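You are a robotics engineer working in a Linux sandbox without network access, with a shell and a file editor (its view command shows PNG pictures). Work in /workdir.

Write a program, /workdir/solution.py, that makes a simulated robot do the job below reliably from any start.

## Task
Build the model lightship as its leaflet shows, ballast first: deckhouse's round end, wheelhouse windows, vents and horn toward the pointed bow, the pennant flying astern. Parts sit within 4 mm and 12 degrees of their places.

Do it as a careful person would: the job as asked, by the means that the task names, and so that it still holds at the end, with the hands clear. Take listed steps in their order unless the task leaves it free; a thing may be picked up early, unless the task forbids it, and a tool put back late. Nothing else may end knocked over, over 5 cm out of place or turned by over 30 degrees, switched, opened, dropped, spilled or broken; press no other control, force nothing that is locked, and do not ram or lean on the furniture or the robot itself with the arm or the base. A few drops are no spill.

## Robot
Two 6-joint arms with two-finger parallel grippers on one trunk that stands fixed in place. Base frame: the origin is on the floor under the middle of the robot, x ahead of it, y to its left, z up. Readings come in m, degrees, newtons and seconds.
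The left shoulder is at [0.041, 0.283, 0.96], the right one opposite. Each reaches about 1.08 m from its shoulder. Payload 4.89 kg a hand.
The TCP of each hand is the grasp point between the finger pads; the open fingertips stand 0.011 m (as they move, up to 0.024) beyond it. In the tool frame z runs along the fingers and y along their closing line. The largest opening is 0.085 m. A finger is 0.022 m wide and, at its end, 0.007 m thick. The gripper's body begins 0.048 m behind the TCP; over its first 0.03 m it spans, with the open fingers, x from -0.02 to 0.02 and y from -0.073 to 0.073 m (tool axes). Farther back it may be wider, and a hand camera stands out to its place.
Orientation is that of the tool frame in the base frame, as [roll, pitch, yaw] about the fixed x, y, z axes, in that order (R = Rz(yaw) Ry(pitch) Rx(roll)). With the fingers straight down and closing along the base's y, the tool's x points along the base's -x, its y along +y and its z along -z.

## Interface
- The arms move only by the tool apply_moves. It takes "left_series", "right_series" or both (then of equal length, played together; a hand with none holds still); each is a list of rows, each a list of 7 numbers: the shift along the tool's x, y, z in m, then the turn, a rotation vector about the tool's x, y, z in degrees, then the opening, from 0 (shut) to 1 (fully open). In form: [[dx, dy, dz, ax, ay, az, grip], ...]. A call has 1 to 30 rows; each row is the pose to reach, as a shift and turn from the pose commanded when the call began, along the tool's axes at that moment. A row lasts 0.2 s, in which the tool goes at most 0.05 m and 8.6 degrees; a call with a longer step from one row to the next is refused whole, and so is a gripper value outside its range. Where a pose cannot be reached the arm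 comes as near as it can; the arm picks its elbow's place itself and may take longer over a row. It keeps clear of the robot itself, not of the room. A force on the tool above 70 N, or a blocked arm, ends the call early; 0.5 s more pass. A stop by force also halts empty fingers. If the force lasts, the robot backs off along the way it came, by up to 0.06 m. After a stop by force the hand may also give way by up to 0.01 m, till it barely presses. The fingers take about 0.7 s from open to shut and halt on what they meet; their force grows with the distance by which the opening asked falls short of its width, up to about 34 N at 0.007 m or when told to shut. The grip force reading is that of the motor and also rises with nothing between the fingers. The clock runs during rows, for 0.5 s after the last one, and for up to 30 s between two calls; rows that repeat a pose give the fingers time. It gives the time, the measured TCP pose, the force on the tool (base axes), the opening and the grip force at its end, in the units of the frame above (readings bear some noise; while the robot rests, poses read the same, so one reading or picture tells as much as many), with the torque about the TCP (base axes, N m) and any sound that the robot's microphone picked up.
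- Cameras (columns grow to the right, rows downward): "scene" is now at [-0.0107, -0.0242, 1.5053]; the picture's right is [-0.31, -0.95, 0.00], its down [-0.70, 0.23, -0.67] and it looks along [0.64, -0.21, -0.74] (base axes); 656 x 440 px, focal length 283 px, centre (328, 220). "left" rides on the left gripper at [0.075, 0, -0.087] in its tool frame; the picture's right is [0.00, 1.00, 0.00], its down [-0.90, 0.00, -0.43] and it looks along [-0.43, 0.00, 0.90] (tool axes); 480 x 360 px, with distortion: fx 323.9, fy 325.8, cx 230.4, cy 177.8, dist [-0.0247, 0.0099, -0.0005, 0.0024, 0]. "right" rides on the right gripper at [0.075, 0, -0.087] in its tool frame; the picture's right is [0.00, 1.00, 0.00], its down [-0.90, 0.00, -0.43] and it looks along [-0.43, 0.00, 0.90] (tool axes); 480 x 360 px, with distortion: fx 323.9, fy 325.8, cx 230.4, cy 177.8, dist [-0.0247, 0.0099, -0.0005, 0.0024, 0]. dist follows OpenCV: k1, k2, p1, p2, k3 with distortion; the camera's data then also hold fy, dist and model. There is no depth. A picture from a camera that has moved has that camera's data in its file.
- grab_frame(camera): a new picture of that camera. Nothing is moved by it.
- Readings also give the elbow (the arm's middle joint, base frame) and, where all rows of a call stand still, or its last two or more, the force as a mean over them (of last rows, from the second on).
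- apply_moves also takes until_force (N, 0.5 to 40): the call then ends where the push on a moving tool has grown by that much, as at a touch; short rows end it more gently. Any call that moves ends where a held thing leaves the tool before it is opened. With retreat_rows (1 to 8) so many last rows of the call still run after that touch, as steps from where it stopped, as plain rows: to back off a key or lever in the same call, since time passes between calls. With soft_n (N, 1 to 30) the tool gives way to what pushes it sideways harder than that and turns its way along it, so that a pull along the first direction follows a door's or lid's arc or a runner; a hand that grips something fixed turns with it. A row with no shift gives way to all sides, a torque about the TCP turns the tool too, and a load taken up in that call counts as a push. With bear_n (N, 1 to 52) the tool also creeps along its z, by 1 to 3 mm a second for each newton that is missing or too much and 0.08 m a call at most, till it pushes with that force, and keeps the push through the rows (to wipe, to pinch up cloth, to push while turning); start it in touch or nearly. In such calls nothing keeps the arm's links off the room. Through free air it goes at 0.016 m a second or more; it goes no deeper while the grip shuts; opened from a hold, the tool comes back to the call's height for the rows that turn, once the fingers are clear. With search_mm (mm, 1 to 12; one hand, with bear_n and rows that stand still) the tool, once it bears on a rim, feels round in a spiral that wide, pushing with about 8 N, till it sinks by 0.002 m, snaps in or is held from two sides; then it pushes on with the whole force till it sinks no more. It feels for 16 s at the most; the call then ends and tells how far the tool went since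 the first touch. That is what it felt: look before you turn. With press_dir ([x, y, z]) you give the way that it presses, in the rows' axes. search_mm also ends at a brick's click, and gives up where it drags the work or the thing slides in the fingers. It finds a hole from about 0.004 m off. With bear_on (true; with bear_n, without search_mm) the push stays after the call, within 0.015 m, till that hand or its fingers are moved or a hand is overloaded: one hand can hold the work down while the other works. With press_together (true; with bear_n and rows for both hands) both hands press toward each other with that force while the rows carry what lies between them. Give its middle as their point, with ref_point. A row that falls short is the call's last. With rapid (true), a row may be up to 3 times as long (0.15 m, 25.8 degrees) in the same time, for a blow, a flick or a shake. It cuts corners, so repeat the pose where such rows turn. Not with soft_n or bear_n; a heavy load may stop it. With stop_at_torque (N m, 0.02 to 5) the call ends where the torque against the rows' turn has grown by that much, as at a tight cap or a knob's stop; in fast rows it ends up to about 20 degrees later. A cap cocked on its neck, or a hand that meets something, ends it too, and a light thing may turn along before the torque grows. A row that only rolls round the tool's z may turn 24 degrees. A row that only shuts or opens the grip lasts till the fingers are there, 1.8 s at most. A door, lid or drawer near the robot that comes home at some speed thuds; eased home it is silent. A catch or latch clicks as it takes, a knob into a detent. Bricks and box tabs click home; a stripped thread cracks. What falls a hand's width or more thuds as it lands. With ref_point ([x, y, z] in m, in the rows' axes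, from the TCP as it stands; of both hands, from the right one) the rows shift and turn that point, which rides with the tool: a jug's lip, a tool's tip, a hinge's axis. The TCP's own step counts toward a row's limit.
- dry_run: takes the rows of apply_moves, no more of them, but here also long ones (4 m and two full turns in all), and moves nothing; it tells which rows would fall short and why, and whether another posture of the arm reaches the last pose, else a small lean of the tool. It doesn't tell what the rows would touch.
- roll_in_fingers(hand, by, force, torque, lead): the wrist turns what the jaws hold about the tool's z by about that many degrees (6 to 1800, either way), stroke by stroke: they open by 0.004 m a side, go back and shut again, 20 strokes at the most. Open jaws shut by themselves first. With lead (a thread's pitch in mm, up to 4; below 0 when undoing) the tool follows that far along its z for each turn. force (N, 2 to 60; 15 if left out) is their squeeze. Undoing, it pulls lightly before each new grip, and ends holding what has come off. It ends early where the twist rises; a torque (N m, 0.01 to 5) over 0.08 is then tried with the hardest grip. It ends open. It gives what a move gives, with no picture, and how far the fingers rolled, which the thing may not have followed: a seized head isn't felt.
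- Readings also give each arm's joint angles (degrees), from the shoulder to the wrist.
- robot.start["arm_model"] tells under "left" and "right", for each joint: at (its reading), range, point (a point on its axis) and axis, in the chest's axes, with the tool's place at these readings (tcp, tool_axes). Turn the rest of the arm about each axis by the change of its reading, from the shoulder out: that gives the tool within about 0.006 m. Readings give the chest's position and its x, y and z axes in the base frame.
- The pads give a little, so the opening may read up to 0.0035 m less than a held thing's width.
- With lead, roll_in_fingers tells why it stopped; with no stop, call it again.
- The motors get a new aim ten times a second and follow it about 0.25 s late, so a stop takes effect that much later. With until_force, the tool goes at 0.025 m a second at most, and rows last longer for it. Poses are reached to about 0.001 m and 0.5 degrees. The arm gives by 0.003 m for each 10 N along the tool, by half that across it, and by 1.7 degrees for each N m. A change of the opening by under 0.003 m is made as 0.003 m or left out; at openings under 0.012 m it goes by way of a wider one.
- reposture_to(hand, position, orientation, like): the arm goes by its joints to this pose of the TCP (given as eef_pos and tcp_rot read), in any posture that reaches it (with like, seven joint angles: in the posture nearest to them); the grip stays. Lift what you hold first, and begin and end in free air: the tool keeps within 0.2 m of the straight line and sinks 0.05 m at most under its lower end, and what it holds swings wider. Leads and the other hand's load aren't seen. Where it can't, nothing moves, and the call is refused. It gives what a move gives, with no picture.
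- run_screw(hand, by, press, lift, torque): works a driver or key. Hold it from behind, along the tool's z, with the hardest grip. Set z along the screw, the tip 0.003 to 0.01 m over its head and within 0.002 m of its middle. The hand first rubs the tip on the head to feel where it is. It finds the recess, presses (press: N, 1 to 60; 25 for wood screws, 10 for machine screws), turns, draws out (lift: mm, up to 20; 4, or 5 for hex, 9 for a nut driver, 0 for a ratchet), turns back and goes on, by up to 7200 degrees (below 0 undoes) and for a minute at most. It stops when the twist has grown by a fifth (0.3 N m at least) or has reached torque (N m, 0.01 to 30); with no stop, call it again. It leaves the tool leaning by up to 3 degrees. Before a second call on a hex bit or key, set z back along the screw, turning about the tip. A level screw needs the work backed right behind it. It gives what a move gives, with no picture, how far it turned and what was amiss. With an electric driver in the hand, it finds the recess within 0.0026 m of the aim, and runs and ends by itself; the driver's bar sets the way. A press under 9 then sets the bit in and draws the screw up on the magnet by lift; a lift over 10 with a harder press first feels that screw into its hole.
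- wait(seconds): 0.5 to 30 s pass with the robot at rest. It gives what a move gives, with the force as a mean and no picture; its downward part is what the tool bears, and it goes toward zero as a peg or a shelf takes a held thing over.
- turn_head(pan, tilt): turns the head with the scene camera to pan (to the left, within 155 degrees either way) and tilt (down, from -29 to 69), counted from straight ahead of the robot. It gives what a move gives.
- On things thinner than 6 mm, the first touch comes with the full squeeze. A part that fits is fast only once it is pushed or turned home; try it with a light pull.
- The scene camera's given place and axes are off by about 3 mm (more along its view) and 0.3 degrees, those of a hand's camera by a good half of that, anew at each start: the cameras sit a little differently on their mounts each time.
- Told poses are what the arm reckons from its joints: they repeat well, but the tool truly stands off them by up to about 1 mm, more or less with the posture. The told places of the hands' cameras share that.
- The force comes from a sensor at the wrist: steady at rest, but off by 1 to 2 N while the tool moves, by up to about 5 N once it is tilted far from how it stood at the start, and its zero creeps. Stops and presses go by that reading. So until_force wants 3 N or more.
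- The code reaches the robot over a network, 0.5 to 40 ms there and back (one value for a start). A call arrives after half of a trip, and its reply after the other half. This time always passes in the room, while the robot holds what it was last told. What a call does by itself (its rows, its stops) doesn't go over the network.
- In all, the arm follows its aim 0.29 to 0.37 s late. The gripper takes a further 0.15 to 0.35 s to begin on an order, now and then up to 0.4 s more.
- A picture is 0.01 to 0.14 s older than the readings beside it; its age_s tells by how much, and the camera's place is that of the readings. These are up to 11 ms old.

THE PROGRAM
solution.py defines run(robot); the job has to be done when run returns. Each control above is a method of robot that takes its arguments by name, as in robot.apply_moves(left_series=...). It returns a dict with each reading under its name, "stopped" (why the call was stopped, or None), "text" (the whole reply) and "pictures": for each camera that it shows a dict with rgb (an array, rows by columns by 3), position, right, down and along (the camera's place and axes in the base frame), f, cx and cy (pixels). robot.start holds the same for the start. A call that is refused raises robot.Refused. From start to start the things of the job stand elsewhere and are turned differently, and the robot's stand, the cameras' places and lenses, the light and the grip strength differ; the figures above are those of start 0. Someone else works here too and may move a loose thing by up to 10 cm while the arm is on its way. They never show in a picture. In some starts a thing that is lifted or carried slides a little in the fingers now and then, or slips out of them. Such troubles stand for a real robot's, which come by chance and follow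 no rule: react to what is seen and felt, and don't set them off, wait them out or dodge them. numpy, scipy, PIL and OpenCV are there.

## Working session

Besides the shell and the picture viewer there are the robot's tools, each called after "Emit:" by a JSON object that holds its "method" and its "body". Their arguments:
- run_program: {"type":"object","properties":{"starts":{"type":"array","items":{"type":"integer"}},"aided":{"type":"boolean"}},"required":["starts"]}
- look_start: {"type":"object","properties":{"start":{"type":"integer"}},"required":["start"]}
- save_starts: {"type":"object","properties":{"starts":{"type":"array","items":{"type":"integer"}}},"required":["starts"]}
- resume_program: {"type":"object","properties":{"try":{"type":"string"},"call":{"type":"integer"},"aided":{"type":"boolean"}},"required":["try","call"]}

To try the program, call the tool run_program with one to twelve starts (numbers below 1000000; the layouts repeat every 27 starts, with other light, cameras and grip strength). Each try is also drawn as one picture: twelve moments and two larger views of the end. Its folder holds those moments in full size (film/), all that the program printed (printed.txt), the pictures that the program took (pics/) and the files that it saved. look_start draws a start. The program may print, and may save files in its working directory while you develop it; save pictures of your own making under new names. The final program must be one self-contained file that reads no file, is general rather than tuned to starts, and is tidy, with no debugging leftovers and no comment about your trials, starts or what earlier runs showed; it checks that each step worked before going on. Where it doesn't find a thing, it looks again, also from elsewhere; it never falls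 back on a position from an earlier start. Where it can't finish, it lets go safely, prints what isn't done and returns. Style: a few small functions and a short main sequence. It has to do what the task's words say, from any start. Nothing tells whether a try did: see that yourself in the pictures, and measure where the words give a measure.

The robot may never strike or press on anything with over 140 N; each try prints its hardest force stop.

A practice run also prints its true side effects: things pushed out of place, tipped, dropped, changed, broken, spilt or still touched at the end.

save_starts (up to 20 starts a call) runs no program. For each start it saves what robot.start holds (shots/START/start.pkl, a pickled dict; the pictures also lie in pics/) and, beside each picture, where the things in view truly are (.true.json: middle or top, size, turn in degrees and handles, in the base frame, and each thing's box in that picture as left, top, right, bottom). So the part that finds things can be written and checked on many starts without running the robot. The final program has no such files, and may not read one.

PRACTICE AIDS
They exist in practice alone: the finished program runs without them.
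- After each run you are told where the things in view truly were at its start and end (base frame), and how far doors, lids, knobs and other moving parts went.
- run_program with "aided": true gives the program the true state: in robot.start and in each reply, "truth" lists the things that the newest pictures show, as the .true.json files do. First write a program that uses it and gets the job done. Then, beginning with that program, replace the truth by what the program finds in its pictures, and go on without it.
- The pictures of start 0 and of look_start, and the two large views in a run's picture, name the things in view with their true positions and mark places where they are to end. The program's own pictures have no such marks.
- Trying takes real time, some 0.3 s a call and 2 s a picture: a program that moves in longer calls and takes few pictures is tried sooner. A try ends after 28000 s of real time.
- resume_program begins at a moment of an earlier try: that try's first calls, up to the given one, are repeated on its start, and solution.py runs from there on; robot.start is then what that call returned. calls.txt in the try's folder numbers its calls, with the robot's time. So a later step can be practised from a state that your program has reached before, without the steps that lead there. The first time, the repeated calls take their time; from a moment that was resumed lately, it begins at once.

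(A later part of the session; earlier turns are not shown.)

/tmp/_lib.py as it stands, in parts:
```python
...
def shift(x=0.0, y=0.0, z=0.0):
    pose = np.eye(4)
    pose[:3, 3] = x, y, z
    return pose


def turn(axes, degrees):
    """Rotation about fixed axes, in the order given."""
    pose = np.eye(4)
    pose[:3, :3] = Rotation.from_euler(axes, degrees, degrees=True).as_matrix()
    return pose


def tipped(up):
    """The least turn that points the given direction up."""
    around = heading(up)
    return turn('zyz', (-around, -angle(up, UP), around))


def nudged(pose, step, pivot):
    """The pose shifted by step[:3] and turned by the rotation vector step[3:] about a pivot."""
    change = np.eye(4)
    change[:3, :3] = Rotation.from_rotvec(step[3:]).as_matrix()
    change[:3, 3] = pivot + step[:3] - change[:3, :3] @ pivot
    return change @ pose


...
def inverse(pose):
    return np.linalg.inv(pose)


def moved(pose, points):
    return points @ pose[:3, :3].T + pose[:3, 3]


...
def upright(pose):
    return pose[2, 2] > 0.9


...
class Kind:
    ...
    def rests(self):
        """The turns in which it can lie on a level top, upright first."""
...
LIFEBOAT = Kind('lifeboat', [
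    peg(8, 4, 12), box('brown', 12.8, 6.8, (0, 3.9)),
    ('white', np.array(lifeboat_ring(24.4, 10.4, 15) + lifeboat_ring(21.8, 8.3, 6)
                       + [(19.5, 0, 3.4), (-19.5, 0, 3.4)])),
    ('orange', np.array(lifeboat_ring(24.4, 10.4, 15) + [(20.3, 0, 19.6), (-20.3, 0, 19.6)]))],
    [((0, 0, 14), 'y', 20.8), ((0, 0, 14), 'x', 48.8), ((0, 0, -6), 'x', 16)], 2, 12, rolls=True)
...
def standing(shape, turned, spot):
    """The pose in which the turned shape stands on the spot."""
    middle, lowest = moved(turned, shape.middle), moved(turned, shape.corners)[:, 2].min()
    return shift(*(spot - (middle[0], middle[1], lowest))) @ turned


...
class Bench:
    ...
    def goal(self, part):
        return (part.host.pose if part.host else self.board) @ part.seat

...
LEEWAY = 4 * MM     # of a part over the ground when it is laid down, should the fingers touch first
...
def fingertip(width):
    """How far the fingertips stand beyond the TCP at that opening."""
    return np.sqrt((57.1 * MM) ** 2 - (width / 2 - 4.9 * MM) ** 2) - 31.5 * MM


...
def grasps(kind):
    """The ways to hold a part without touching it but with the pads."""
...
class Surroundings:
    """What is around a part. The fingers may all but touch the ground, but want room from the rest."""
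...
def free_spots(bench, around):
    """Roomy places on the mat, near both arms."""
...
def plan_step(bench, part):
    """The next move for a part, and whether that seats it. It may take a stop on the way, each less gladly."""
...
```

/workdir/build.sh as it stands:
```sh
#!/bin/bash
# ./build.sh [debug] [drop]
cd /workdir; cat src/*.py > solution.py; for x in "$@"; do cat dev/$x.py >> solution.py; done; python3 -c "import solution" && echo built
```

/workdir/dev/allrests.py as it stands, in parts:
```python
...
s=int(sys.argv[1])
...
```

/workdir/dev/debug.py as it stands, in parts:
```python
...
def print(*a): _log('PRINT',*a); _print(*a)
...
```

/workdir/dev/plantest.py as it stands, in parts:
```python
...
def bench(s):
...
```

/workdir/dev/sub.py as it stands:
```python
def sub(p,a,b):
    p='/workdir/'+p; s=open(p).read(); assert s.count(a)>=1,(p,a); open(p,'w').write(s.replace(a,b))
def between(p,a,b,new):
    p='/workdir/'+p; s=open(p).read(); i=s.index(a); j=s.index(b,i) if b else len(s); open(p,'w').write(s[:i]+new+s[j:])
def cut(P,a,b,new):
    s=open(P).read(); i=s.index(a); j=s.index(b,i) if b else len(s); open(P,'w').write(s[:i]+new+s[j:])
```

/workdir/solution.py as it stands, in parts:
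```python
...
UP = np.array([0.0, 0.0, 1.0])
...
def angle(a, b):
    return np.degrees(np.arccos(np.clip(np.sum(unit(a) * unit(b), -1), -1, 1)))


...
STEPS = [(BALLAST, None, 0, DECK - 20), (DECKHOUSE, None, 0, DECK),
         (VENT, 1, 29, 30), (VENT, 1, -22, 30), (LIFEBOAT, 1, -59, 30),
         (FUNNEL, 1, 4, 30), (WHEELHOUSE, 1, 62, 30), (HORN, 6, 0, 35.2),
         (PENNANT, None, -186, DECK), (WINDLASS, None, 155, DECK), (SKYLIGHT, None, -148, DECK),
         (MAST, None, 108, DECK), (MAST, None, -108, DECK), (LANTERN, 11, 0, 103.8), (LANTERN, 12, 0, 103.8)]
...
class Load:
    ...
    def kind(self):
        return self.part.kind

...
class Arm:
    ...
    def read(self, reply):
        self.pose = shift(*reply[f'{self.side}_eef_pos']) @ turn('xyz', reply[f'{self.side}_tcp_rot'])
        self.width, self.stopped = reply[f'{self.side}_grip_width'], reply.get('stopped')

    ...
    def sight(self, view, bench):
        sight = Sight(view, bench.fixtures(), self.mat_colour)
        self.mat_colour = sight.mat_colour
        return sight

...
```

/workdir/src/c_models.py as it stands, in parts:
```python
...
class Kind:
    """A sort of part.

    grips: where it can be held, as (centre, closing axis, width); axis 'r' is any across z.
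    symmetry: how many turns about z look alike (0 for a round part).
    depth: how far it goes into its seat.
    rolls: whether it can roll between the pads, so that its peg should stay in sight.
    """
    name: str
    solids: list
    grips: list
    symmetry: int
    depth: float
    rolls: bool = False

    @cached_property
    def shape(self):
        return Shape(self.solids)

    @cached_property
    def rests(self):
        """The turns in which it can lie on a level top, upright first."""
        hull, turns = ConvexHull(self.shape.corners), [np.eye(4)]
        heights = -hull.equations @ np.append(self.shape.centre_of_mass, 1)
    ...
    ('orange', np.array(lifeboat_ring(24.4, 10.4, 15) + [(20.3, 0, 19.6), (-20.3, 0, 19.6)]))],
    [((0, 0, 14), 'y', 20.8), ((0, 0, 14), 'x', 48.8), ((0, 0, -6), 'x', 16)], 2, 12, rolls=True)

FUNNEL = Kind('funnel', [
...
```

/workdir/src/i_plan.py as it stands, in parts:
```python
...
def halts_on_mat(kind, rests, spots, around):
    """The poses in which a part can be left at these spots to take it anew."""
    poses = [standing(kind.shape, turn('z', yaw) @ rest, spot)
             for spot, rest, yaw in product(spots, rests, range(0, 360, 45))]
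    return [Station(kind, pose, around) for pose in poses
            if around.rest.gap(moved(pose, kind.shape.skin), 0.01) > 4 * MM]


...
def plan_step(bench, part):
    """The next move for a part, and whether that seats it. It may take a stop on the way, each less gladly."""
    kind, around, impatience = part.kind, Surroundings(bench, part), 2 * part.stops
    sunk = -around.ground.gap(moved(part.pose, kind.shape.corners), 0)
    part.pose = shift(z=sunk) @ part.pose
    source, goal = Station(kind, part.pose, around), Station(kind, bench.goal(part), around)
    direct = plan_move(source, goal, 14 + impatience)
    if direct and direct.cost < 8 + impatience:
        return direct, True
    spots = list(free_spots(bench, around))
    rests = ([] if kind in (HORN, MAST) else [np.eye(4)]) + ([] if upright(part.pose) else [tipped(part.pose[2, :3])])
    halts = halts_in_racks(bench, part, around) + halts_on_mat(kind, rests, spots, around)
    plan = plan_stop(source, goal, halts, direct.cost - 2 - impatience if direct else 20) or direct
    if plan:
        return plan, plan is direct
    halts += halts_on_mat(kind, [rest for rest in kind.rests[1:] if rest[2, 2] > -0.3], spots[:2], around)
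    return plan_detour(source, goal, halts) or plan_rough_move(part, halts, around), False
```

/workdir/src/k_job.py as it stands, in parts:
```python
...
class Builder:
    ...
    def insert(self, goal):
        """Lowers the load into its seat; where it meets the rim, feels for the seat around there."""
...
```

```bash
cd /workdir && cat src/h_hand.py src/j_arm.py
```

```text
# ---------------------------------------------------------------- room for the hand

PLAY = 3 * MM       # between each open finger and a part
BACK_OFF = 0.06     # the straight way to and from a grasp
HOVER = 0.02        # of a part over its seat, and over the ground when it is lifted
LEEWAY = 4 * MM     # of a part over the ground when it is laid down, should the fingers touch first
HAND_EYE = np.array([0.075, 0, -0.087])


def fingertip(width):
    """How far the fingertips stand beyond the TCP at that opening."""
    return np.sqrt((57.1 * MM) ** 2 - (width / 2 - 4.9 * MM) ** 2) - 31.5 * MM


@cache
def hand_boxes(width, play=0.0):
    """Low and high corners of boxes around one half (y > 0) of the hand, its finger first."""
    inner, outer, tip = width / 2 / MM, (width / 2 + play) / MM, fingertip(width) / MM
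    return MM * np.array([
        [(-11, inner, tip - 60), (11, outer + 7, tip)], [(-8, inner, tip - 60), (8, outer + 14.5, tip - 7)],
        [(-19.5, inner, -60), (19.5, outer + 18, tip - 37)], [(-14, inner, -60), (14, outer + 32, tip - 40)],
        [(-14, inner, -60), (14, outer / 2 + 50, tip - 50)], [(-22, 0, -150), (22, 64 + outer / 4, -47)],
        [(-40, 0, -150), (40, 40, -72)], [(-58, 0, -150), (97, 24, -76)]])


@cache
def hand_corners(width, play=0.0):
    corners = np.array([corner for ends in hand_boxes(width, play) for corner in product(*ends.T)])
    return np.vstack([corners, corners * (1, -1, 1)])


@cache
def finger_shape(width):
    spans = [(ends * (1, side, 1) / MM).T for ends in hand_boxes(width)[:4] for side in (1, -1)]
    return Shape([box('black', *span) for span in spans], 20)


def gap_to_boxes(points, boxes, most):
    """The least distance of points in the tool's frame from the hand's boxes."""
    points = np.column_stack([points[:, 0], np.abs(points[:, 1]), points[:, 2]])
    points = points[np.all((points > boxes.min((0, 1)) - most) & (points < boxes.max((0, 1)) + most), 1)]
    return length(np.maximum(np.maximum(boxes[:, :1] - points, points - boxes[:, 1:]), 0)).min(initial=most)


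class Obstacles:
    """Things to keep clear of. Gaps are told up to the most that is asked for."""

    def __init__(self, things):
        self.things = [(shape, inverse(pose)) for shape, pose in things]
        self.skin = np.vstack([moved(pose, shape.skin) for shape, pose in things])

    def gaps(self, points, most):
        gaps = np.full(len(points), most, float)
        for shape, into in self.things:
            local = moved(into, points)
            near = np.all((local > shape.low - most) & (local < shape.high + most), 1)
            if near.any():
                gaps[near] = np.minimum(gaps[near], shape.distance(local[near]))
        return gaps

    def gap(self, points, most):
        return self.gaps(points, most).min()

    def hand_gap(self, tool, width, play, most):
        most = gap_to_boxes(moved(inverse(tool), self.skin), hand_boxes(width, play), most)
        return self.gap(moved(tool, hand_corners(width, play)), most) if most > 0 else 0

    def arm_gap(self, sign, joints, most):
        return self.gap(arm_chain(sign, joints)[1], most + 0.055) - 0.055


# ---------------------------------------------------------------- moving an arm

class Mishap(Exception):
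    """A step didn't go as it should."""


def pad(material, faces, side):
    corner = [(6.13 + 4.8 * np.cos(a), 6.77 + 4.8 * np.sin(a)) for a in np.radians([0, 30, 60, 90])]
    return material, np.array([(sign * x, side * y, z) for x, z in corner + [(10.93, -25.75)]
                               for sign in (1, -1) for y in faces])


OPEN_PADS = Shape([pad(material, faces, side) for side in (1, -1)
                   for material, faces in (('black', (42.54, 44.06)), ('other', (44.06, 49.13)))])


def camera_correction(picture, tool):
    """How a hand's camera sits off its told place, from where the open fingers show in its picture."""
    view = View(picture)
    fits = [fit(OPEN_PADS, tool @ shift(x * MM, 0, z * MM), [view], (4, 4, 4, 0.2, 0.2, 0.2), spreads=(2, 1, 0.4))
            for x, z in product((-1.5, 1.5), (-2, 2))]
    return inverse(view.pose) @ tool @ inverse(max(fits, key=lambda result: result[1])[0]) @ view.pose


def paced(curve, speed=1.0):
    """Poses along a curve (a function of 0 to 1), a row apart, easing in and out."""
    shares = np.linspace(0, 1, 25)
    poses = np.array([curve(share) for share in shares])
    steps = inverse(poses[:-1]) @ poses[1:]
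    effort = np.cumsum([0, *np.maximum(length(steps[:, :3, 3]) / 0.044, length(rotation_vector(steps)) / 0.13)]) / speed
    count = np.arange(1, int(effort[-1] + 3.6))
    rates = np.minimum(1, 0.4 * np.minimum(count, count[::-1]))
    return [curve(share) for share in np.interp(np.cumsum(rates) / rates.sum() * effort[-1], effort, shares)]


def straight(a, b, speed=1.0):
    return paced(lambda share: between(a, b, share), speed) if np.abs(a - b).max() > 1e-6 else []


# How a load may have moved in the fingers: mm along and degrees about the tool's axes,
# and by how much better its edges must fit for that to be believed.
SLIDES = [((0, 0, 0, 0, 0, 0), 0), ((-2.5, 0, 0, 0, 0, 0), 0.03), ((2.5, 0, 0, 0, 0, 0), 0.05),
          ((0, 0, 2.5, 0, 0, 0), 0.04), ((0, 0, 5, 0, 0, 0), 0.04), ((0, 0, 8, 0, 0, 0), 0.05),
          ((0, 0, 0, 6, 0, 0), 0.05), ((0, 0, 0, 0, 7, 0), 0.02), ((0, 0, 0, 0, 0, 9), 0.05),
          ((0, 0, 0, -6, 0, 0), 0.05), ((0, 0, 0, 0, -7, 0), 0.02), ((0, 0, 0, 0, 0, -9), 0.05)]


@dataclass
class Load:
    """What a hand holds: its pose in the tool's frame, and where it was taken."""
    part: Part
    pose: np.ndarray
    grasp: Grasp
    source: np.ndarray

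    @property
    def kind(self):
        return self.part.kind

    def fitted(self, slide, views):
        """The fit after such a slide. One camera can hardly tell distances, so it gets little slack."""
        pinch, roll = moved(self.pose, self.grasp.centre), 2 if self.kind.rolls else 0.7
        slack = (0.2, 0.3, 1, roll, 0.6, 0.7) if slide[2] else (0.5, 0.3, 0.15, roll, 0.6, 0.7)
        start = nudged(self.pose, MM_AND_DEGREES * slide, pinch)
        return fit(self.kind.shape, start, views, slack, spreads=(1, 0.6, 0.3), frame=shift(*pinch))

    def measure(self, views, missed=False):
        """Measures how the part sits in the fingers. Once it has missed its seat, a slide is believed sooner."""
        doubts = np.minimum([doubt for _, doubt in SLIDES], 0.015 if missed else 1)
        for _ in range(3):
            fits = [self.fitted(slide, views) for slide, _ in SLIDES]
            best = np.argmax([edges for _, edges in fits] - doubts)
            if fits[best][1] < 0.45:
                raise Mishap('it is askew in the fingers')
            self.pose = fits[best][0]
            if best == 0:
                break


class Arm:
    """One arm with its camera."""

    def __init__(self, robot, side):
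        self.robot, self.side, self.sign = robot, side, 1 if side == 'left' else -1
        self.opening, self.load, self.mat_colour = MAX_OPENING, None, np.array([105.0, 105.0, 85.0])
        self.read(robot.start)
        picture = robot.start['pictures'][side]
        self.correction = camera_correction(picture, self.pose)
        self.mount = inverse(self.pose) @ camera_pose(picture) @ self.correction
        self.parking = shift(0.35, 0.6 * self.sign, 1.13) @ DOWN

    def read(self, reply):
        self.pose = shift(*reply[f'{self.side}_eef_pos']) @ turn('xyz', reply[f'{self.side}_tcp_rot'])
        self.width, self.stopped = reply[f'{self.side}_grip_width'], reply.get('stopped')

    def settle(self):
        self.read(self.robot.wait(seconds=0.5))

    def view(self):
        self.settle()
        picture = self.robot.grab_frame(camera=self.side)['pictures'][self.side]
        return View(picture, self.correction, [(finger_shape(round(self.width, 3)), self.pose)])

    def sight(self, view, bench):
        sight = Sight(view, bench.fixtures(), self.mat_colour)
        self.mat_colour = sight.mat_colour
        return sight

    def follow(self, poses, **options):
        """Goes through the poses, a row each, until something stops it."""
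        for first in range(0, len(poses), 20):
            steps = inverse(self.pose) @ np.array(poses[first:first + 20])
            rows = np.column_stack([steps[:, :3, 3], np.degrees(rotation_vector(steps)),
                                    np.full(len(steps), self.opening / MAX_OPENING)])
            self.read(self.robot.apply_moves(**{f'{self.side}_series': rows.tolist()}, **options))
            if self.stopped:
                return

    def go(self, poses, **options):
        """Goes through the poses, where nothing should stop it."""
        self.follow(poses, **options)
        if poses and (self.stopped or length(self.pose[:3, 3] - poses[-1][:3, 3]) > 8 * MM):
            raise Mishap(f'the {self.side} arm stopped short: {self.stopped}')

    def slide(self, pose, speed=0.6):
        self.go(straight(self.pose, pose, speed))

    def press(self, poses, force):
        """Goes through the poses until it meets that force. If they end first, it eases off what push is left."""
        self.follow(poses, until_force=force)
        if not self.stopped:
            self.follow([shift(*(self.pose - poses[-1])[:3, 3]) @ self.pose])

    def grip(self, opening):
        self.opening = min(opening, MAX_OPENING)
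        self.follow([self.pose])

    def reaches(self, pose):
        return in_range(solve_joints(self.sign, pose))

    def outline(self, pose):
        """Points on the hand and on its load."""
        points = [hand_corners(round(max(self.width, self.opening), 3))]
        if self.load:
            points.append(moved(self.load.pose, self.load.kind.shape.skin))
        return moved(pose, np.vstack(points))

    def gap(self, pose, obstacles, opening=0.0):
        most = obstacles.hand_gap(pose, round(max(self.width, self.opening, opening), 3), 0.0, 0.02)
        most = obstacles.gap(self.outline(pose), most) if self.load else most
        return obstacles.arm_gap(self.sign, solve_joints(self.sign, pose), most)

    def holds(self):
        return self.load is not None and self.width > max(MM, self.load.grasp.width - 5 * MM)

    def raised(self, pose, height):
        """The pose with all of the hand above a height."""
        return shift(z=max(0, height - self.outline(pose)[:, 2].min())) @ pose

    def drawn_in(self, pose):
        """The pose, nearer to the shoulder if the reach demands it."""
        inward = unit((SHOULDER * (1, self.sign, 1) - pose[:3, 3]) * (1, 1, 0))
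        return next(filter(self.reaches, (shift(*(inward * step)) @ pose for step in np.arange(0, 0.3, 0.02))), pose)

    def route(self, goal, obstacles, height, slant):
        """How much room a way over that height lacks, its way up (slanting toward the goal), and its way on."""
        onward = (goal - self.pose)[:3, 3] * (1, 1, 0)
        ahead = shift(*(unit(onward) * min(slant, length(onward)))) @ self.pose
        ends = [self.drawn_in(self.raised(pose, height)) for pose in (ahead, goal)]
        first, last = (solve_joints(self.sign, pose) for pose in ends)
        over = paced(lambda share: self.raised(arm_chain(self.sign, first + share * (last - first))[0], height))
        lack = 0.015 - min(self.gap(pose, obstacles) for pose in over)
        for low, high in zip((self.pose, goal), ends):
            gaps = [self.gap(between(low, high, share), obstacles) for share in np.linspace(0, 1, 12)]
            lack = max(lack, min(gaps[0], 0.008) - MM - min(gaps))
        return lack, straight(self.pose, ends[0]), over + straight(ends[1], goal)

    def travel(self, goal, obstacles, opening=None):
        """Goes to the goal over everything on the table. The fingers move only once the hand is up.

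        A load rises away from the table's edge, so that it would fall on the table.
        """
        before, after = self.opening, self.opening if opening is None else min(opening, MAX_OPENING)
        self.opening, routes = after, []
        for height, slant in product((0.09, 0.13, 0.17, 0.21, 0.25, 0.32), (0.1, 0.05, 0) if self.load else [0]):
            routes.append(self.route(goal, obstacles, MAT_HEIGHT + height, slant))
            if routes[-1][0] <= 0:
                break
        _, up, onward = min(routes, key=lambda route: route[0])
        if after > before:
            self.opening = before
            self.go(up)
            self.opening, up = after, []
        self.go(up + onward)

    def can_hover(self, tool, obstacles):
        return (self.reaches(tool) and self.outline(tool)[:, 2].min() > MAT_HEIGHT + 0.09
                and self.gap(tool, obstacles, MAX_OPENING) > 0.018)

    def viewpoints(self, target, distance, things, obstacles):
        """Tool poses from which the camera sees the target, each with a cost; the cheapest first."""
        around = target + 0.012 * grid((-1, 0, 1), (-1, 0, 1), [0])
        joints, found = solve_joints(self.sign, self.pose), []
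        for bearing, elevation in product(range(0, 360, 30), (85, 72, 60, 48)):
            facing = shift(*target) @ turn('xz', (-90 - elevation, bearing)) @ turn('z', 180)
            for further in (0, 0.04, 0.08):
                camera = facing @ shift(z=-distance - further)
                eye, tool = camera[:3, 3], camera @ inverse(self.mount)
                if self.can_hover(tool, obstacles):
                    hidden = np.mean(cast(eye, unit(around - eye), things)[0] < length(around - eye))
                    way = np.abs(solve_joints(self.sign, tool) - joints).max()
                    found.append((6 * hidden + way / 100 + 10 * further + abs(elevation - 68) / 60, tool))
                    break
        return sorted(found, key=lambda viewpoint: viewpoint[0])
```

```bash
cd /workdir && cat dev/montecarlo.py dev/allrests.py dev/tumble.py dev/drop.py; grep -h "PLAN lifeboat" runs/*/log.txt | awk '{for(i=1;i<=NF;i++) if($i=="tilt"){print $(i+1); break}}' | sort -n | uniq -c | tr '\n' ';'; echo; for k in "cowl vent" "fog horn" pennant windlass skylight wheelhouse funnel lantern mast deckhouse ballast; do echo -n "$k: "; grep -h "PLAN $k" runs/*/log.txt | awk '{for(i=1;i<=NF;i++) if($i=="tilt"){print $(i+1); break}}' | sort -n | uniq -c | awk '$2>8{printf "%s(%s) ",$2,$1}'; echo; done; python -c "
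from solution import *
for k in dict.fromkeys(s[0] for s in STEPS): print(k.name,[(round(angle(r[:3,2],UP)),r[2,:3].round(2).tolist()) for r in k.rests])"
```

```text
import sys,time; sys.path.insert(0,'/workdir/dev')
from plantest import *
def case(seed):
    rng=np.random.default_rng(seed)
    while True:
        s=int(rng.integers(27)); B=bench(s); i=seed%15; p=B.parts[i]
        if p.pose is None: continue
        for q in B.parts[:i]: q.pose=B.goal(q); q.seated=True
        ob=Obstacles(B.things(p)[2:]); k=p.kind
        rests=k.rests[1:]; h=np.array([moved(r,k.shape.centre_of_mass)[2]-moved(r,k.shape.corners)[:,2].min() for r in rests]); w=h**-3
        for _ in range(30):
            r=int(rng.choice(len(rests),p=w/w.sum())); a=rng.random()*6.283; d=np.array([np.cos(a),np.sin(a),0]); R=turn('z',rng.random()*360)@rests[r]
            for dist in np.arange(rng.uniform(.015,.05),0,-.002):
                c=p.centre+d*dist; l=moved(inverse(B.board),c)*1000
                if l[1]<-228 or l[0]>505: continue
                c[2]=B.board[2,3]-(.006 if abs(l[0])>420 or l[1]<-200 else 0)
                pose=standing(k.shape,R,c)
                if ob.gap(moved(pose,k.shape.skin),.01)>0 and Obstacles(B.fixtures()[:2]).gap(moved(pose,k.shape.skin),.01)>-.0005:
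                    p.pose=pose; return s,B,p,r+1,ob.gap(moved(pose,k.shape.skin),.05)
def chain(B,p):
    out=[]
    for hop in range(5):
        t0=time.time(); pl,fin=plan_step(B,p)
        if not pl: out.append('NONE'); break
        out.append(f"{'LR'[pl.sign<0]}{pl.cost:.1f} w{pl.grasp.width*1000:.0f}/{angle((pl.source@pl.grasp.pose)[:3,2],-UP):.0f},{angle((pl.goal@pl.grasp.pose)[:3,2],-UP):.0f}"+('' if fin else f' t{angle(pl.goal[:3,2],UP):.0f}'))
        if fin: break
        p.pose=shift(z=0 if upright(pl.goal) else -LEEWAY)@pl.goal; p.stops+=1
    else: out.append('NONE-LOOP')
    return out
if __name__=='__main__':
    for seed in map(int,sys.argv[1:]):
        s,B,p,r,gap=case(seed); t=time.time()
        head=f"{seed} L{s} {p.kind.name} rest{r} up{p.pose[2,:3].round(1).tolist()} at {(moved(inverse(B.board),p.centre)[:2]*1000).round().astype(int).tolist()} gap {gap*1000:.0f}"
        print(head,' | '.join(chain(B,p)),f'{time.time()-t:.0f}s',flush=True)
"""every rest of every part, at a free spot"""
import sys; sys.path.insert(0,'/workdir/dev')
from montecarlo import *
s=int(sys.argv[1])
for i in map(int,sys.argv[2:]):
    k=STEPS[i][0]
    for r,rest in enumerate(k.rests):
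        if r==0: continue
        B=bench(s); p=B.parts[i]
        for q in B.parts[:i]: q.pose=B.goal(q); q.seated=True
        spot=next(free_spots(B,Surroundings(B,p))); p.pose=standing(k.shape,turn('z',20+70*r)@rest,spot); t=time.time()
        print(s,i,k.name,r,rest[2,:3].round(2),' | '.join(chain(B,p)),f'{time.time()-t:.0f}s',flush=True)


# ======== the fingers open at some row of the first carry of chosen parts
_rng=None; _done=set(); _MAX=25
_go3=Arm.go
def _go4(s,poses,**k):
    global _rng
    import sys
    if _rng is None: _rng=np.random.default_rng(int(s.robot.start['pictures']['scene']['rgb'].sum()))
    if s.load and sys._getframe(1).f_code.co_name=='travel' and s.load.part not in _done and s.load.kind in _WHICH:
        _done.add(s.load.part); n=int(_rng.integers(2,9)); _go3(s,poses[:n])
        _log('PRINT DROP',s.load.kind.name,n,moved(inverse(_STATE['b'].bench.board)@s.pose@s.load.pose,s.load.kind.shape.middle)*1000)
        s.opening=min(MAX_OPENING,s.width+.02); s.follow(poses[n:n+3] or [s.pose]); s.follow(straight(s.pose,shift(z=.03)@s.pose)); s.grip(0)
        raise Mishap('dropped')
    _go3(s,poses,**k)
Arm.go=_go4


# ======== practice: open the fingers once after each first lift
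_MAX=60
_DROPPED=set()
_take=Builder.take
def _take_and_drop(s,part,plan,sights):
    _take(s,part,plan,sights)
    if part not in _DROPPED and part.kind is not DECKHOUSE:
        _DROPPED.add(part); arm=s.arm; rng=np.random.default_rng(_STATE['calls'])
        for _ in range(30):
            to=nudged(arm.pose,np.append(rng.normal(0,.014,3)*(1,1,0),rng.normal(0,.2,3)),moved(arm.pose,.02*UP))
            y=moved(inverse(s.bench.board)@to@arm.load.pose,part.kind.shape.middle)[1]
            if y<-.185: to=shift(*(s.bench.board[:3,1]*(-.185-y)+.004*UP))@to
            if arm.reaches(to) and min(arm.gap(between(arm.pose,to,k),s.obstacles()) for k in(.3,.6,1))>.003:
                arm.slide(to); break
        arm.grip(arm.width+.012)
        raise Mishap('DROPPED on purpose')
Builder.take=_take_and_drop
_attempt=Builder.attempt
def _go_on(s,name,step,*a):
    if name=='review': raise Stuck('no review')
    try: return _attempt(s,name,step,*a)
    except Stuck as e:
        print('STUCK',e)
        if not a or any(p.host is a[0] for p in s.bench.parts): raise
Builder.attempt=_go_on
_ps=plan_step
def plan_step(b,p):
    pl,f=_ps(b,p)
    if pl is None: raise Stuck('no plan')
    return pl,f
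     19 0;     51 1;     18 2;     10 3;      1 4;      1 7;      1 17;      2 28;      3 31;      2 50;      1 67;      2 75;      9 76;     14 77;     10 78;      1 79;      1 104;      3 156;      2 157;      1 160;      1 161;
cowl vent: 46(1) 88(11) 89(27) 90(45) 91(18) 92(2) 95(2) 100(1) 101(2) 
fog horn: 9(1) 30(1) 31(1) 39(1) 40(1) 41(1) 42(2) 43(21) 44(30) 45(1) 85(2) 86(5) 87(4) 88(8) 89(11) 90(12) 91(8) 92(5) 93(1) 94(1) 95(1) 
pennant: 46(1) 62(1) 63(2) 64(1) 69(1) 90(9) 91(2) 
windlass: 91(1) 92(2) 93(4) 94(1) 98(5) 99(3) 114(1) 
skylight: 9(1) 46(2) 47(2) 53(1) 84(4) 85(4) 86(2) 90(1) 150(1) 151(1) 
wheelhouse: 84(2) 85(6) 86(16) 104(1) 128(1) 180(2) 
funnel: 90(3) 91(7) 92(3) 100(1) 
lantern: 9(1) 10(1) 31(1) 33(1) 86(7) 87(1) 88(1) 
mast: 86(1) 89(2) 90(25) 91(4) 92(2) 101(2) 102(3) 105(18) 
deckhouse: 
ballast: 9(1) 10(1) 11(5) 13(1) 18(2) 26(1) 89(1) 90(5) 169(1) 179(3) 180(2) 
ballast [(0, [0.0, 0.0, 1.0]), (90, [0.0, -1.0, 0.0]), (180, [0.0, 0.0, -1.0]), (90, [-1.0, -0.0, 0.0])]
deckhouse [(0, [0.0, 0.0, 1.0]), (180, [0.0, 0.0, -1.0]), (90, [0.0, 1.0, 0.0]), (90, [0.0, -1.0, 0.0]), (90, [1.0, 0.0, 0.0]), (90, [-1.0, -0.0, 0.0])]
cowl vent [(0, [0.0, 0.0, 1.0]), (90, [-1.0, 0.0, 0.01]), (89, [0.33, 0.94, 0.02]), (89, [0.33, -0.94, 0.02]), (89, [1.0, -0.0, 0.02]), (89, [0.83, -0.56, 0.02]), (89, [0.83, 0.56, 0.02]), (81, [-0.5, 0.86, 0.15]), (81, [-0.5, -0.86, 0.15])]
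lifeboat [(0, [0.0, 0.0, 1.0]), (76, [0.0, 0.97, 0.24]), (156, [0.0, -0.4, -0.91]), (50, [-0.77, -0.0, 0.64])]
funnel [(0, [0.0, 0.0, 1.0]), (90, [1.0, 0.0, -0.0]), (180, [0.0, 0.0, -1.0])]
wheelhouse [(0, [0.0, 0.0, 1.0]), (85, [-1.0, 0.0, 0.09]), (85, [1.0, 0.0, 0.09]), (180, [-0.0, -0.0, -1.0]), (85, [0.0, 1.0, 0.09]), (85, [0.0, -1.0, 0.09]), (47, [0.0, 0.73, 0.69]), (47, [0.0, -0.73, 0.69])]
fog horn [(0, [0.0, 0.0, 1.0]), (90, [0.12, 0.99, 0.0]), (90, [0.12, -0.99, 0.0]), (160, [0.16, -0.31, -0.94]), (160, [0.16, 0.31, -0.94]), (44, [-0.69, 0.0, 0.72]), (51, [-0.62, 0.46, 0.64]), (51, [-0.62, -0.46, 0.64]), (79, [0.98, 0.0, 0.2]), (90, [-1.0, 0.0, -0.0])]
pennant [(0, [0.0, 0.0, 1.0]), (90, [0.0, 1.0, 0.0]), (90, [0.0, -1.0, 0.0]), (90, [-1.0, 0.0, 0.0]), (97, [-0.8, -0.58, -0.12]), (97, [-0.8, 0.58, -0.12]), (63, [0.89, 0.0, 0.45]), (154, [0.43, 0.0, -0.9]), (180, [-0.0, 0.0, -1.0])]
windlass [(0, [0.0, 0.0, 1.0]), (98, [0.99, 0.0, -0.14]), (93, [0.0, -1.0, -0.05]), (57, [0.0, -0.84, 0.54]), (180, [0.0, 0.0, -1.0])]
skylight [(0, [0.0, 0.0, 1.0]), (153, [0.0, -0.46, -0.89]), (86, [0.0, 1.0, 0.07]), (54, [0.0, -0.81, 0.59]), (86, [1.0, 0.0, 0.07]), (48, [0.74, 0.0, 0.67])]
mast [(0, [0.0, 0.0, 1.0]), (89, [1.0, 0.0, 0.01]), (180, [0.0, 0.0, -1.0])]
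lantern [(0, [0.0, 0.0, 1.0]), (89, [1.0, 0.0, 0.02]), (135, [0.71, 0.0, -0.7]), (180, [0.0, 0.0, -1.0])]
```

```bash
cd /workdir && export OMP_NUM_THREADS=1; sed -n 1,30p dev/plantest.py | cut -c1-220; cat > dev/flip.py <<'E'
"""upside-down rests, with noise on each outcome"""
import sys; sys.path.insert(0,'/workdir/dev')
from plantest import *
import time
def chain(B,p,rng):
    out=[]
    for hop in range(7):
        pl,fin=plan_step(B,p)
        if not pl: out.append('NONE'); break
        c=moved(inverse(pl.grasp.pose),pl.grasp.centre)
        out.append(f"{'LR'[pl.sign<0]}{pl.cost:.1f} w{pl.grasp.width*1000:.0f}d{(fingertip(pl.grasp.width)-c[2])*1000:.0f}a{c[0]*1000:.0f}{'r'*pl.grasp.rough}/{angle((pl.source@pl.grasp.pose)[:3,2],-UP):.0f},{angle((pl.goal@pl.grasp.pose)[:3,2],-UP):.0f}"+('' if fin else f' t{angle(pl.goal[:3,2],UP):.0f}'))
        if fin: break
        p.pose=shift(z=0 if upright(pl.goal) else -LEEWAY)@pl.goal; p.stops+=1
        if not upright(pl.goal): p.pose=nudged(p.pose,rng.normal(0,1,6)*(.002,.002,.0003,.015,.015,.05),p.centre)
    else: out.append('LOOP')
    return out
if __name__=='__main__':
  for arg in sys.argv[1:]:
    s,i,r=map(int,arg.split(',')); rng=np.random.default_rng(s+i)
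    B=bench(s); p=B.parts[i]; k=p.kind
    for q in B.parts[:i]: q.pose=B.goal(q); q.seated=True
    spot=list(free_spots(B,Surroundings(B,p)))[s%3]; p.pose=standing(k.shape,turn('z',rng.random()*360)@k.rests[r],spot); t=time.time()
    print(arg,k.name,' | '.join(chain(B,p,rng)),f'{time.time()-t:.0f}s',flush=True)
E
(timeout 550 python dev/flip.py 16,4,2 3,4,2 8,4,2 > /tmp/a.txt &  timeout 550 python dev/flip.py 16,10,1 3,9,4 8,7,3 5,6,3 > /tmp/b.txt; wait); cat /tmp/a.txt /tmp/b.txt
```

```text
import sys,time; sys.path.insert(0,'/workdir/dev')
from data import *
L=pickle.load(open('/workdir/dev/layouts.pkl','rb'))
def true_pose(B,t,rng):
    k=KINDS[t['name']]; c=np.array(t['centre'])
    if t['tilt']==0: return truth_poses(t)[0]
    if t['tilt']<25:
        ps=truth_poses(t); ob=Obstacles(B.fixtures())
        return max(ps,key=lambda p:ob.gap(moved(p,k.shape.skin),.01))
    rs=[r for r in k.rests if abs(angle(r[2,:3],UP)-t['tilt'])<9] or k.rests[1:2]
    r=min(rs,key=lambda r:abs(moved(r,k.shape.middle)[2]-moved(r,k.shape.corners)[:,2].min()+B.board[2,3]-c[2])+rng.random()*1e-4)
    R=turn('z',t['yaw']-heading(r[:3,0]))@r
    if abs(r[2,0])>.9: R=turn('z',rng.random()*360)@r
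    return standing(k.shape,R,np.array([*c[:2],B.board[2,3]]))
def bench(s):
    H,T=L[s]; B=Bench(); B.board=H; rng=np.random.default_rng(s)
    T=sorted([t for t in T if t['name'] in KINDS],key=lambda t:-moved(inverse(H),np.array(t['centre']))[0])
    for t in T:
        p=next(p for p in B.parts if p.kind is KINDS[t['name']] and p.pose is None); p.pose=true_pose(B,t,rng)
    Hs,GT=pickle.load(open('/workdir/dev/gt.pkl','rb'))
    for n,q in GT.get(s,[]):
        p=min((p for p in B.parts if p.kind is KINDS[n]),key=lambda p:length(p.pose[:3,3]-q[:3,3]))
        if q[2,2]<.9 and p.kind is not BALLAST: p.pose=H@inverse(Hs[s])@q
    return B
if __name__=='__main__':
  for s in map(int,sys.argv[1:]):
    B=bench(s); out=[]; t=time.time()
    for p in B.parts:
        g=B.goal(p)
        for hop in range(4 if p.pose is not None else 0):
16,4,2 lifeboat L4.8 w16d5a0/24,24 t156 | L5.0 w16d5a0/24,24 t156 | R13.4 w16d3a-7/66,14 t76 | L6.7 w49d5a-4/31,45 t0 | R4.2 w21d8a4/30,30 194s
3,4,2 lifeboat L5.1 w16d5a0/24,24 t156 | R13.0 w49d3a-7/52,29 t76 | L6.9 w49d5a-4/31,45 t0 | R4.2 w21d8a4/30,30 342s
16,10,1 skylight L9.3 w34d5a-4/3,64 t86 | L4.6 w34d8a-0/40,45 t0 | L2.0 w30d8a0/0,0 17s
3,9,4 windlass R6.3 w22d8a0/30,57 t93 | L8.2 w17d5a0/34,60 18s
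8,7,3 fog horn L10.8 w12d3a0/28,45 t90 | L10.8 w28d5a-4/60,30 23s
5,6,3 wheelhouse L6.8 w36d8a0/45,50 t85 | R4.6 w40d13a0/40,45 15s
```

```bash
cd /workdir && export OMP_NUM_THREADS=1; cat > /tmp/t.py <<'E'
import sys; sys.path.insert(0,'/workdir/dev')
from flip import *
sh=LIFEBOAT.shape
if sys.argv[1]=='100':
  print(sh.centre_of_mass*1000,[(t,round((sh.centre_of_mass@u-(sh.corners@u).min())*1000,1)) for t in range(60,181,8) for u in [np.array([0,np.sin(np.radians(t)),np.cos(np.radians(t))])]])
  print([(round(g.width*1000),round(angle(g.pose[:3,2],UP)),round(g.cost,1)) for g in grasps(LIFEBOAT) if g.width<.017 and g.pose[1,2]>=-1e-9 and g.pose[0,1]>0 and g.cost<8])
t=np.radians(float(sys.argv[1]))
LIFEBOAT.rests.append(tipped(np.array([0,np.sin(t),np.cos(t)])))
for s in map(int,sys.argv[2:]):
    i,r=4,2; rng=np.random.default_rng(s+i)
    B=bench(s); p=B.parts[i]; k=p.kind
    for q in B.parts[:i]: q.pose=B.goal(q); q.seated=True
    spot=list(free_spots(B,Surroundings(B,p)))[s%3]; p.pose=standing(k.shape,turn('z',rng.random()*360)@k.rests[r],spot); t=time.time()
    print(s,k.name,' | '.join(chain(B,p,rng)),f'{time.time()-t:.0f}s',flush=True)
E
(timeout 550 python /tmp/t.py 100 16 3 8 > /tmp/a.txt &  timeout 550 python /tmp/t.py 110 16 3 8 > /tmp/b.txt; wait); cat /tmp/a.txt /tmp/b.txt
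```

```text
[0.   0.   7.46] [(60, np.float64(12.4)), (68, np.float64(10.4)), (76, np.float64(8.4)), (84, np.float64(9.6)), (92, np.float64(10.7)), (100, np.float64(11.6)), (108, np.float64(12.2)), (116, np.float64(12.7)), (124, np.float64(12.8)), (132, np.float64(12.8)), (140, np.float64(12.5)), (148, np.float64(11.9)), (156, np.float64(11.1)), (164, np.float64(11.7)), (172, np.float64(12.0)), (180, np.float64(12.1))]
[(16, 0, np.float64(3.6)), (16, 0, np.float64(4.2)), (16, 0, np.float64(4.2)), (16, 0, np.float64(5.6)), (16, 0, np.float64(5.6)), (16, 0, np.float64(6.6)), (16, 0, np.float64(7.2)), (16, 0, np.float64(7.2)), (16, 15, np.float64(5.6)), (16, 15, np.float64(6.6)), (16, 15, np.float64(7.2)), (16, 15, np.float64(7.2)), (16, 30, np.float64(7.2)), (16, 45, np.float64(5.6)), (16, 60, np.float64(5.6)), (16, 75, np.float64(3.6)), (16, 75, np.float64(4.2)), (16, 75, np.float64(5.6)), (16, 90, np.float64(3.6)), (16, 90, np.float64(4.2)), (16, 90, np.float64(5.6)), (16, 105, np.float64(3.6)), (16, 105, np.float64(4.2)), (16, 105, np.float64(5.6))]
16 lifeboat R6.6 w16d13a7/51,5 t100 | L8.9 w49d8a-7/56,45 t0 | R4.2 w21d8a4/30,30 53s
3 lifeboat R7.6 w16d5a-7/36,20 t100 | R8.7 w49d8a-7/55,45 t0 | R4.2 w21d8a4/30,30 148s
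8 lifeboat R7.1 w16d13a7/51,5 t100 | L8.6 w49d8a-7/56,45 t0 | L4.2 w21d8a4/30,30 148s
16 lifeboat L4.8 w16d5a0/24,24 t156 | L5.0 w16d5a0/24,24 t156 | R13.4 w16d3a-7/66,14 t76 | L6.7 w49d5a-4/31,45 t0 | R4.2 w21d8a4/30,30 194s
3 lifeboat L5.1 w16d5a0/24,24 t156 | R13.0 w49d3a-7/52,29 t76 | L6.9 w49d5a-4/31,45 t0 | R4.2 w21d8a4/30,30 328s
```

```bash
cd /workdir && export OMP_NUM_THREADS=1; cp -r src /tmp/src_036; cp solution.py /tmp/solution_036.py; python - <<'E'
exec(open('/workdir/dev/sub.py').read())
sub('src/c_models.py','''    rolls: whether it can roll between the pads, so that its peg should stay in sight.
''','''    rolls: whether it can roll between the pads, so that its peg should stay in sight.
    tipping: turns in which it doesn't rest, but from which it settles on its side.
''')
sub('src/c_models.py','''    rolls: bool = False
''','''    rolls: bool = False
    tipping: tuple = ()
''')
sub('src/c_models.py','''((0, 0, -6), 'x', 16)], 2, 12, rolls=True)''','''((0, 0, -6), 'x', 16)],
    2, 12, rolls=True, tipping=(turn('x', 98),))''')
sub('src/i_plan.py','''    halts += halts_on_mat(kind, [rest for rest in kind.rests[1:] if rest[2, 2] > -0.3], spots[:2], around)
''','''    on_its_side = [rest for rest in (*kind.rests[1:], *kind.tipping) if rest[2, 2] > -0.3]
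    halts += halts_on_mat(kind, on_its_side, spots[:2], around)
''')
E
./build.sh; (timeout 560 python dev/flip.py 16,4,2 3,4,2 8,4,2 0,4,2 21,4,2 > /tmp/a.txt &  timeout 560 python dev/flip.py 1,4,2 5,4,2 11,4,2 14,4,2 25,4,2 > /tmp/b.txt; wait); cat /tmp/a.txt /tmp/b.txt
```

```text
built
16,4,2 lifeboat R6.8 w16d13a7/51,7 t98 | L8.7 w49d8a-7/54,45 t0 | R4.2 w21d8a4/30,30 49s
3,4,2 lifeboat R7.7 w16d5a-7/36,22 t98 | R8.6 w49d8a-7/53,45 t0 | R4.2 w21d8a4/30,30 141s
8,4,2 lifeboat R7.3 w16d13a7/51,7 t98 | L8.5 w49d8a-7/54,45 t0 | L4.2 w21d8a4/30,30 136s
0,4,2 lifeboat L6.8 w16d13a-7/51,7 t98 | L8.5 w49d8a-7/52,45 t0 | R4.2 w21d8a4/30,30 95s
1,4,2 lifeboat L7.0 w16d8a-7/51,7 t98 | L8.5 w49d8a-7/54,45 t0 | R4.2 w21d8a4/30,30 47s
5,4,2 lifeboat L6.7 w16d8a-7/51,7 t98 | L8.7 w49d8a-7/54,45 t0 | L4.2 w21d8a4/30,30 159s
11,4,2 lifeboat R7.9 w16d5a-7/36,22 t98 | L8.4 w49d8a-7/53,45 t0 | R4.2 w21d8a4/30,30 46s
```

```bash
cd /workdir && ./build.sh debug
```

```text
built
```

Emit:
{"method": "run_program", "body": {"starts": [340,350], "aided": false}}

```text
start 340: the program ran to its end; ended at 1382 s after 636 calls; force stops 0; side effects: none; picture: runs/037_start340/film.png
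truly, at the start (base frame, m): ballast block middle [0.589, 0.445, 0.761], turned 142.0 degrees; deckhouse middle [0.93, -0.309, 0.761], turned 2.0 degrees; blue pennant middle [0.596, 0.294, 0.777], turned -132.0 degrees; skylight middle [0.905, 0.299, 0.762], turned -53.0 degrees; mast middle [0.665, 0.399, 0.814], turned -85.0 degrees; lifeboat middle [0.665, 0.028, 0.762], turned 36.0 degrees; cowl vent middle [0.651, 0.167, 0.77], turned 19.0 degrees; ship funnel middle [0.642, -0.351, 0.776], turned -117.0 degrees; cowl vent middle [0.791, -0.292, 0.771], turned -17.0 degrees; wheelhouse middle [0.658, -0.296, 0.77], turned -171.0 degrees; mast middle [0.73, -0.348, 0.815], turned -85.0 degrees; fog horn middle [0.954, -0.242, 0.756], turned -54.0 degrees; windlass middle [0.605, 0.05, 0.758], turned -28.0 degrees; masthead lantern middle [0.913, 0.383, 0.764], turned -118.0 degrees; masthead lantern middle [0.704, 0.367, 0.764], turned 167.0 degrees; blue child t-shirt middle [0.751, 0.587, 0.762], its own corners (two of the hem, then the upper outer ends) [[0.703, 0.559, 0.743], [0.755, 0.593, 0.742], [0.789, 0.528, 0.741], [0.698, 0.697, 0.741]], the middle of its top edge [0.794, 0.626, 0.742], 22% lying open
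truly, at the end (base frame, m): deckhouse middle [0.817, 0.041, 0.841], turned -85.0 degrees; blue pennant middle [0.8, 0.24, 0.851], turned -86.0 degrees; skylight middle [0.804, 0.188, 0.83], turned -85.0 degrees; mast middle [0.807, 0.148, 0.874], turned -103.0 degrees; lifeboat middle [0.812, 0.1, 0.86], turned 96.0 degrees; cowl vent middle [0.816, 0.063, 0.868], turned -84.0 degrees; ship funnel middle [0.817, 0.037, 0.88], turned -177.0 degrees; cowl vent middle [0.82, 0.012, 0.868], turned -85.0 degrees; wheelhouse middle [0.822, -0.021, 0.868], turned -84.0 degrees; mast middle [0.826, -0.067, 0.874], turned -69.0 degrees; fog horn middle [0.853, -0.068, 0.834], turned 81.0 degrees; windlass middle [0.829, -0.114, 0.833], turned -85.0 degrees; masthead lantern middle [0.826, -0.067, 0.947], turned -150.0 degrees; masthead lantern middle [0.807, 0.148, 0.947], turned 154.0 degrees
deckhouse: the right arm stopped short: stopped in row 5 (right hand): the held thing left the tool; the commanded pose is now the measured one
deckhouse: the right arm stopped short: stopped in row 5 (right hand): the held thing left the tool; the commanded pose is now the measured one
fog horn: there is no way to grasp it
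fog horn: there is no way to grasp it
fog horn: there is no way to grasp it
fog horn: there is no way to grasp it
fog horn: there is no way to grasp it
fog horn: there is no way to grasp it
fog horn: there is no way to grasp it
fog horn: there is no way to grasp it
fog horn: there is no way to grasp it
fog horn: there is no way to grasp it
Giving up: too many mishaps with the fog horn.
Not in place: fog horn.

start 350: the program ran to its end; ended at 933 s after 524 calls; force stops 0; side effects: none; picture: runs/037_start350/film.png
truly, at the start (base frame, m): ballast block middle [0.762, 0.132, 0.762], turned 124.0 degrees; deckhouse middle [0.792, -0.576, 0.761], turned -99.0 degrees; blue pennant middle [0.641, 0.183, 0.783], turned -147.0 degrees; skylight middle [0.582, -0.174, 0.756], turned -113.0 degrees; mast middle [0.695, 0.217, 0.814], turned -93.0 degrees; lifeboat middle [0.684, 0.007, 0.77], turned -93.0 degrees; cowl vent middle [0.709, -0.159, 0.77], turned 169.0 degrees; ship funnel middle [0.738, -0.434, 0.782], turned -50.0 degrees; cowl vent middle [0.586, -0.327, 0.77], turned -15.0 degrees; wheelhouse middle [0.891, -0.488, 0.77], turned 71.0 degrees; mast middle [0.654, -0.532, 0.815], turned -93.0 degrees; fog horn middle [0.558, -0.468, 0.754], turned -161.0 degrees; windlass middle [0.626, -0.386, 0.764], turned -110.0 degrees; masthead lantern middle [0.644, 0.069, 0.764], turned 76.0 degrees; masthead lantern middle [0.574, -0.042, 0.752], turned -77.0 degrees; lightship hull middle [0.795, -0.16, 0.791], turned -93.0 degrees
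truly, at the end (base frame, m): deckhouse middle [0.795, -0.16, 0.841], turned -93.0 degrees; blue pennant middle [0.806, 0.04, 0.851], turned -93.0 degrees; skylight middle [0.802, -0.011, 0.83], turned -93.0 degrees; mast middle [0.801, -0.052, 0.874], turned -10.0 degrees; lifeboat middle [0.799, -0.101, 0.86], turned -93.0 degrees; cowl vent middle [0.796, -0.137, 0.868], turned -93.0 degrees; ship funnel middle [0.795, -0.164, 0.88], turned 12.0 degrees; cowl vent middle [0.793, -0.188, 0.868], turned -92.0 degrees; wheelhouse middle [0.791, -0.222, 0.868], turned -93.0 degrees; mast middle [0.788, -0.268, 0.874], turned -67.0 degrees; fog horn middle [0.79, -0.228, 0.9], turned -93.0 degrees; windlass middle [0.786, -0.314, 0.833], turned 87.0 degrees; masthead lantern middle [0.8, -0.052, 0.947], turned 66.0 degrees; masthead lantern middle [0.788, -0.268, 0.947], turned -100.0 degrees
windlass: the right arm stopped short: stopped in row 4 (right hand): the held thing left the tool; the commanded pose is now the measured one
lantern: it has moved
The lightship is built.
```

```bash
cd /workdir && grep -n -E "PLAN (lifeboat|deckhouse)|MISHAP|REVIEW" runs/037_start340/log.txt | cut -c1-190 | head -30; awk '/PLAN fog horn/{f=1} f{print} /PLAN pennant/{if(f)exit}' runs/037_start340/log.txt | cut -c1-200 | head -70
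```

```text
28:[73 134 272 v19] PLAN deckhouse R cost 0.7 (grasp 0.0 w50) lean 1,0 tilt 1 from [358.1  83.4  15.6]  2s
32:[80 154 313 v20] MISHAP
37:[96 179 361 v24] PLAN deckhouse R cost 1.3 (grasp 0.5 w50) lean 0,0 tilt 0 from [358.4  83.9  15.4]  0s
42:[104 196 402 v25] MISHAP
51:[125 230 470 v31] PLAN deckhouse R cost 1.8 (grasp 1.0 w50) lean 0,0 tilt 0 from [339.7  81.4  15.6]  0s
78:[204 370 820 v49] PLAN lifeboat R cost 4.2 (grasp 1.2 w21) lean 31,30 tilt 1 from [  -1.  -152.4   16.4]  1s
185:[530 927 2048 v122]    REVIEW ['fog horn'] [0.8, 0.82, 0.77, 0.85, 0.83, 0.89, 0.82, 0.84, 0.8, 0.39, 0.78, 0.74, 0.78, 0.79]
194:[550 968 2229 v128] MISHAP
198:[559 1009 2386 v130] MISHAP
202:[568 1051 2544 v132] MISHAP
206:[577 1092 2695 v134] MISHAP
210:[586 1134 2867 v136] MISHAP
214:[595 1175 3039 v138] MISHAP
218:[604 1217 3188 v140] MISHAP
222:[613 1258 3342 v142] MISHAP
226:[622 1300 3517 v144] MISHAP
230:[631 1342 3680 v146] MISHAP
[283 500 1170 v67] PLAN fog horn R cost 5.2 (grasp 3.4 w28) lean 16,16 tilt 89 from [285.3 125.6   8. ] STOP at [  -2.  -141.    10.8] tilt 89 6s
[286 511 1188 v68]    pregrasp q0.98 e0.73 [0.2 0.2 0.1]mm [ 0.8 -0.3  0.1]d
[290 518 1209 v68]    taken w28.4
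[294 530 1245 v68]    lower [ 0.1  2.7 -0.8]mm [-0.   0.2  0.1]d
[303 543 1271 v70]    board e0.81 [ 0.5 -0.2  0.1]mm [-0. -0.  0.]d
[303 543 1272 v70]    search fog horn q1.00 c2.7 e0.73 at [  -9.9 -135.1    7.6] tilt 88
[303 543 1273 v70] PLAN fog horn R cost 10.3 (grasp 4.4 w28) lean 28,60 tilt 88 from [  -9.9 -135.1    7.6]  1s
[307 552 1288 v71]    pregrasp q0.92 e0.67 [-0.6  0.2 -0.2]mm [0.1 0.6 2.1]d
[311 559 1307 v71]    taken w28.4
[318 570 1335 v73]    load mid [ 0.7 -0.3  0.1] rot [ 2.  -0.3 -1.8] e0.75/0.75
[318 570 1335 v73]    host e0.81 [-0.4  0.9  1.2]mm [ 0.1 -0.3 -0.1]d
[320 575 1352 v73]    lower [-0.1 -0.5  0.5]mm [ 0.6  0.3 -0.1]d
[324 580 1368 v74]    seated fog horn [0.  0.1 0.2]mm [-0.1  0.5 -0.9]d e0.81/0.53
[332 595 1388 v76]    board e0.75 [0.6 0.8 0.3]mm [ 0. -0. -0.]d
[332 595 1390 v76]    search pennant q0.99 c2.1 e0.78 at [-271.8 -197.7   33.6] tilt 0
[332 595 1391 v76] PLAN pennant L cost 2.8 (grasp 1.2 w12) lean 0,0 tilt 0 from [-271.8 -197.7   33.6]  0s
```

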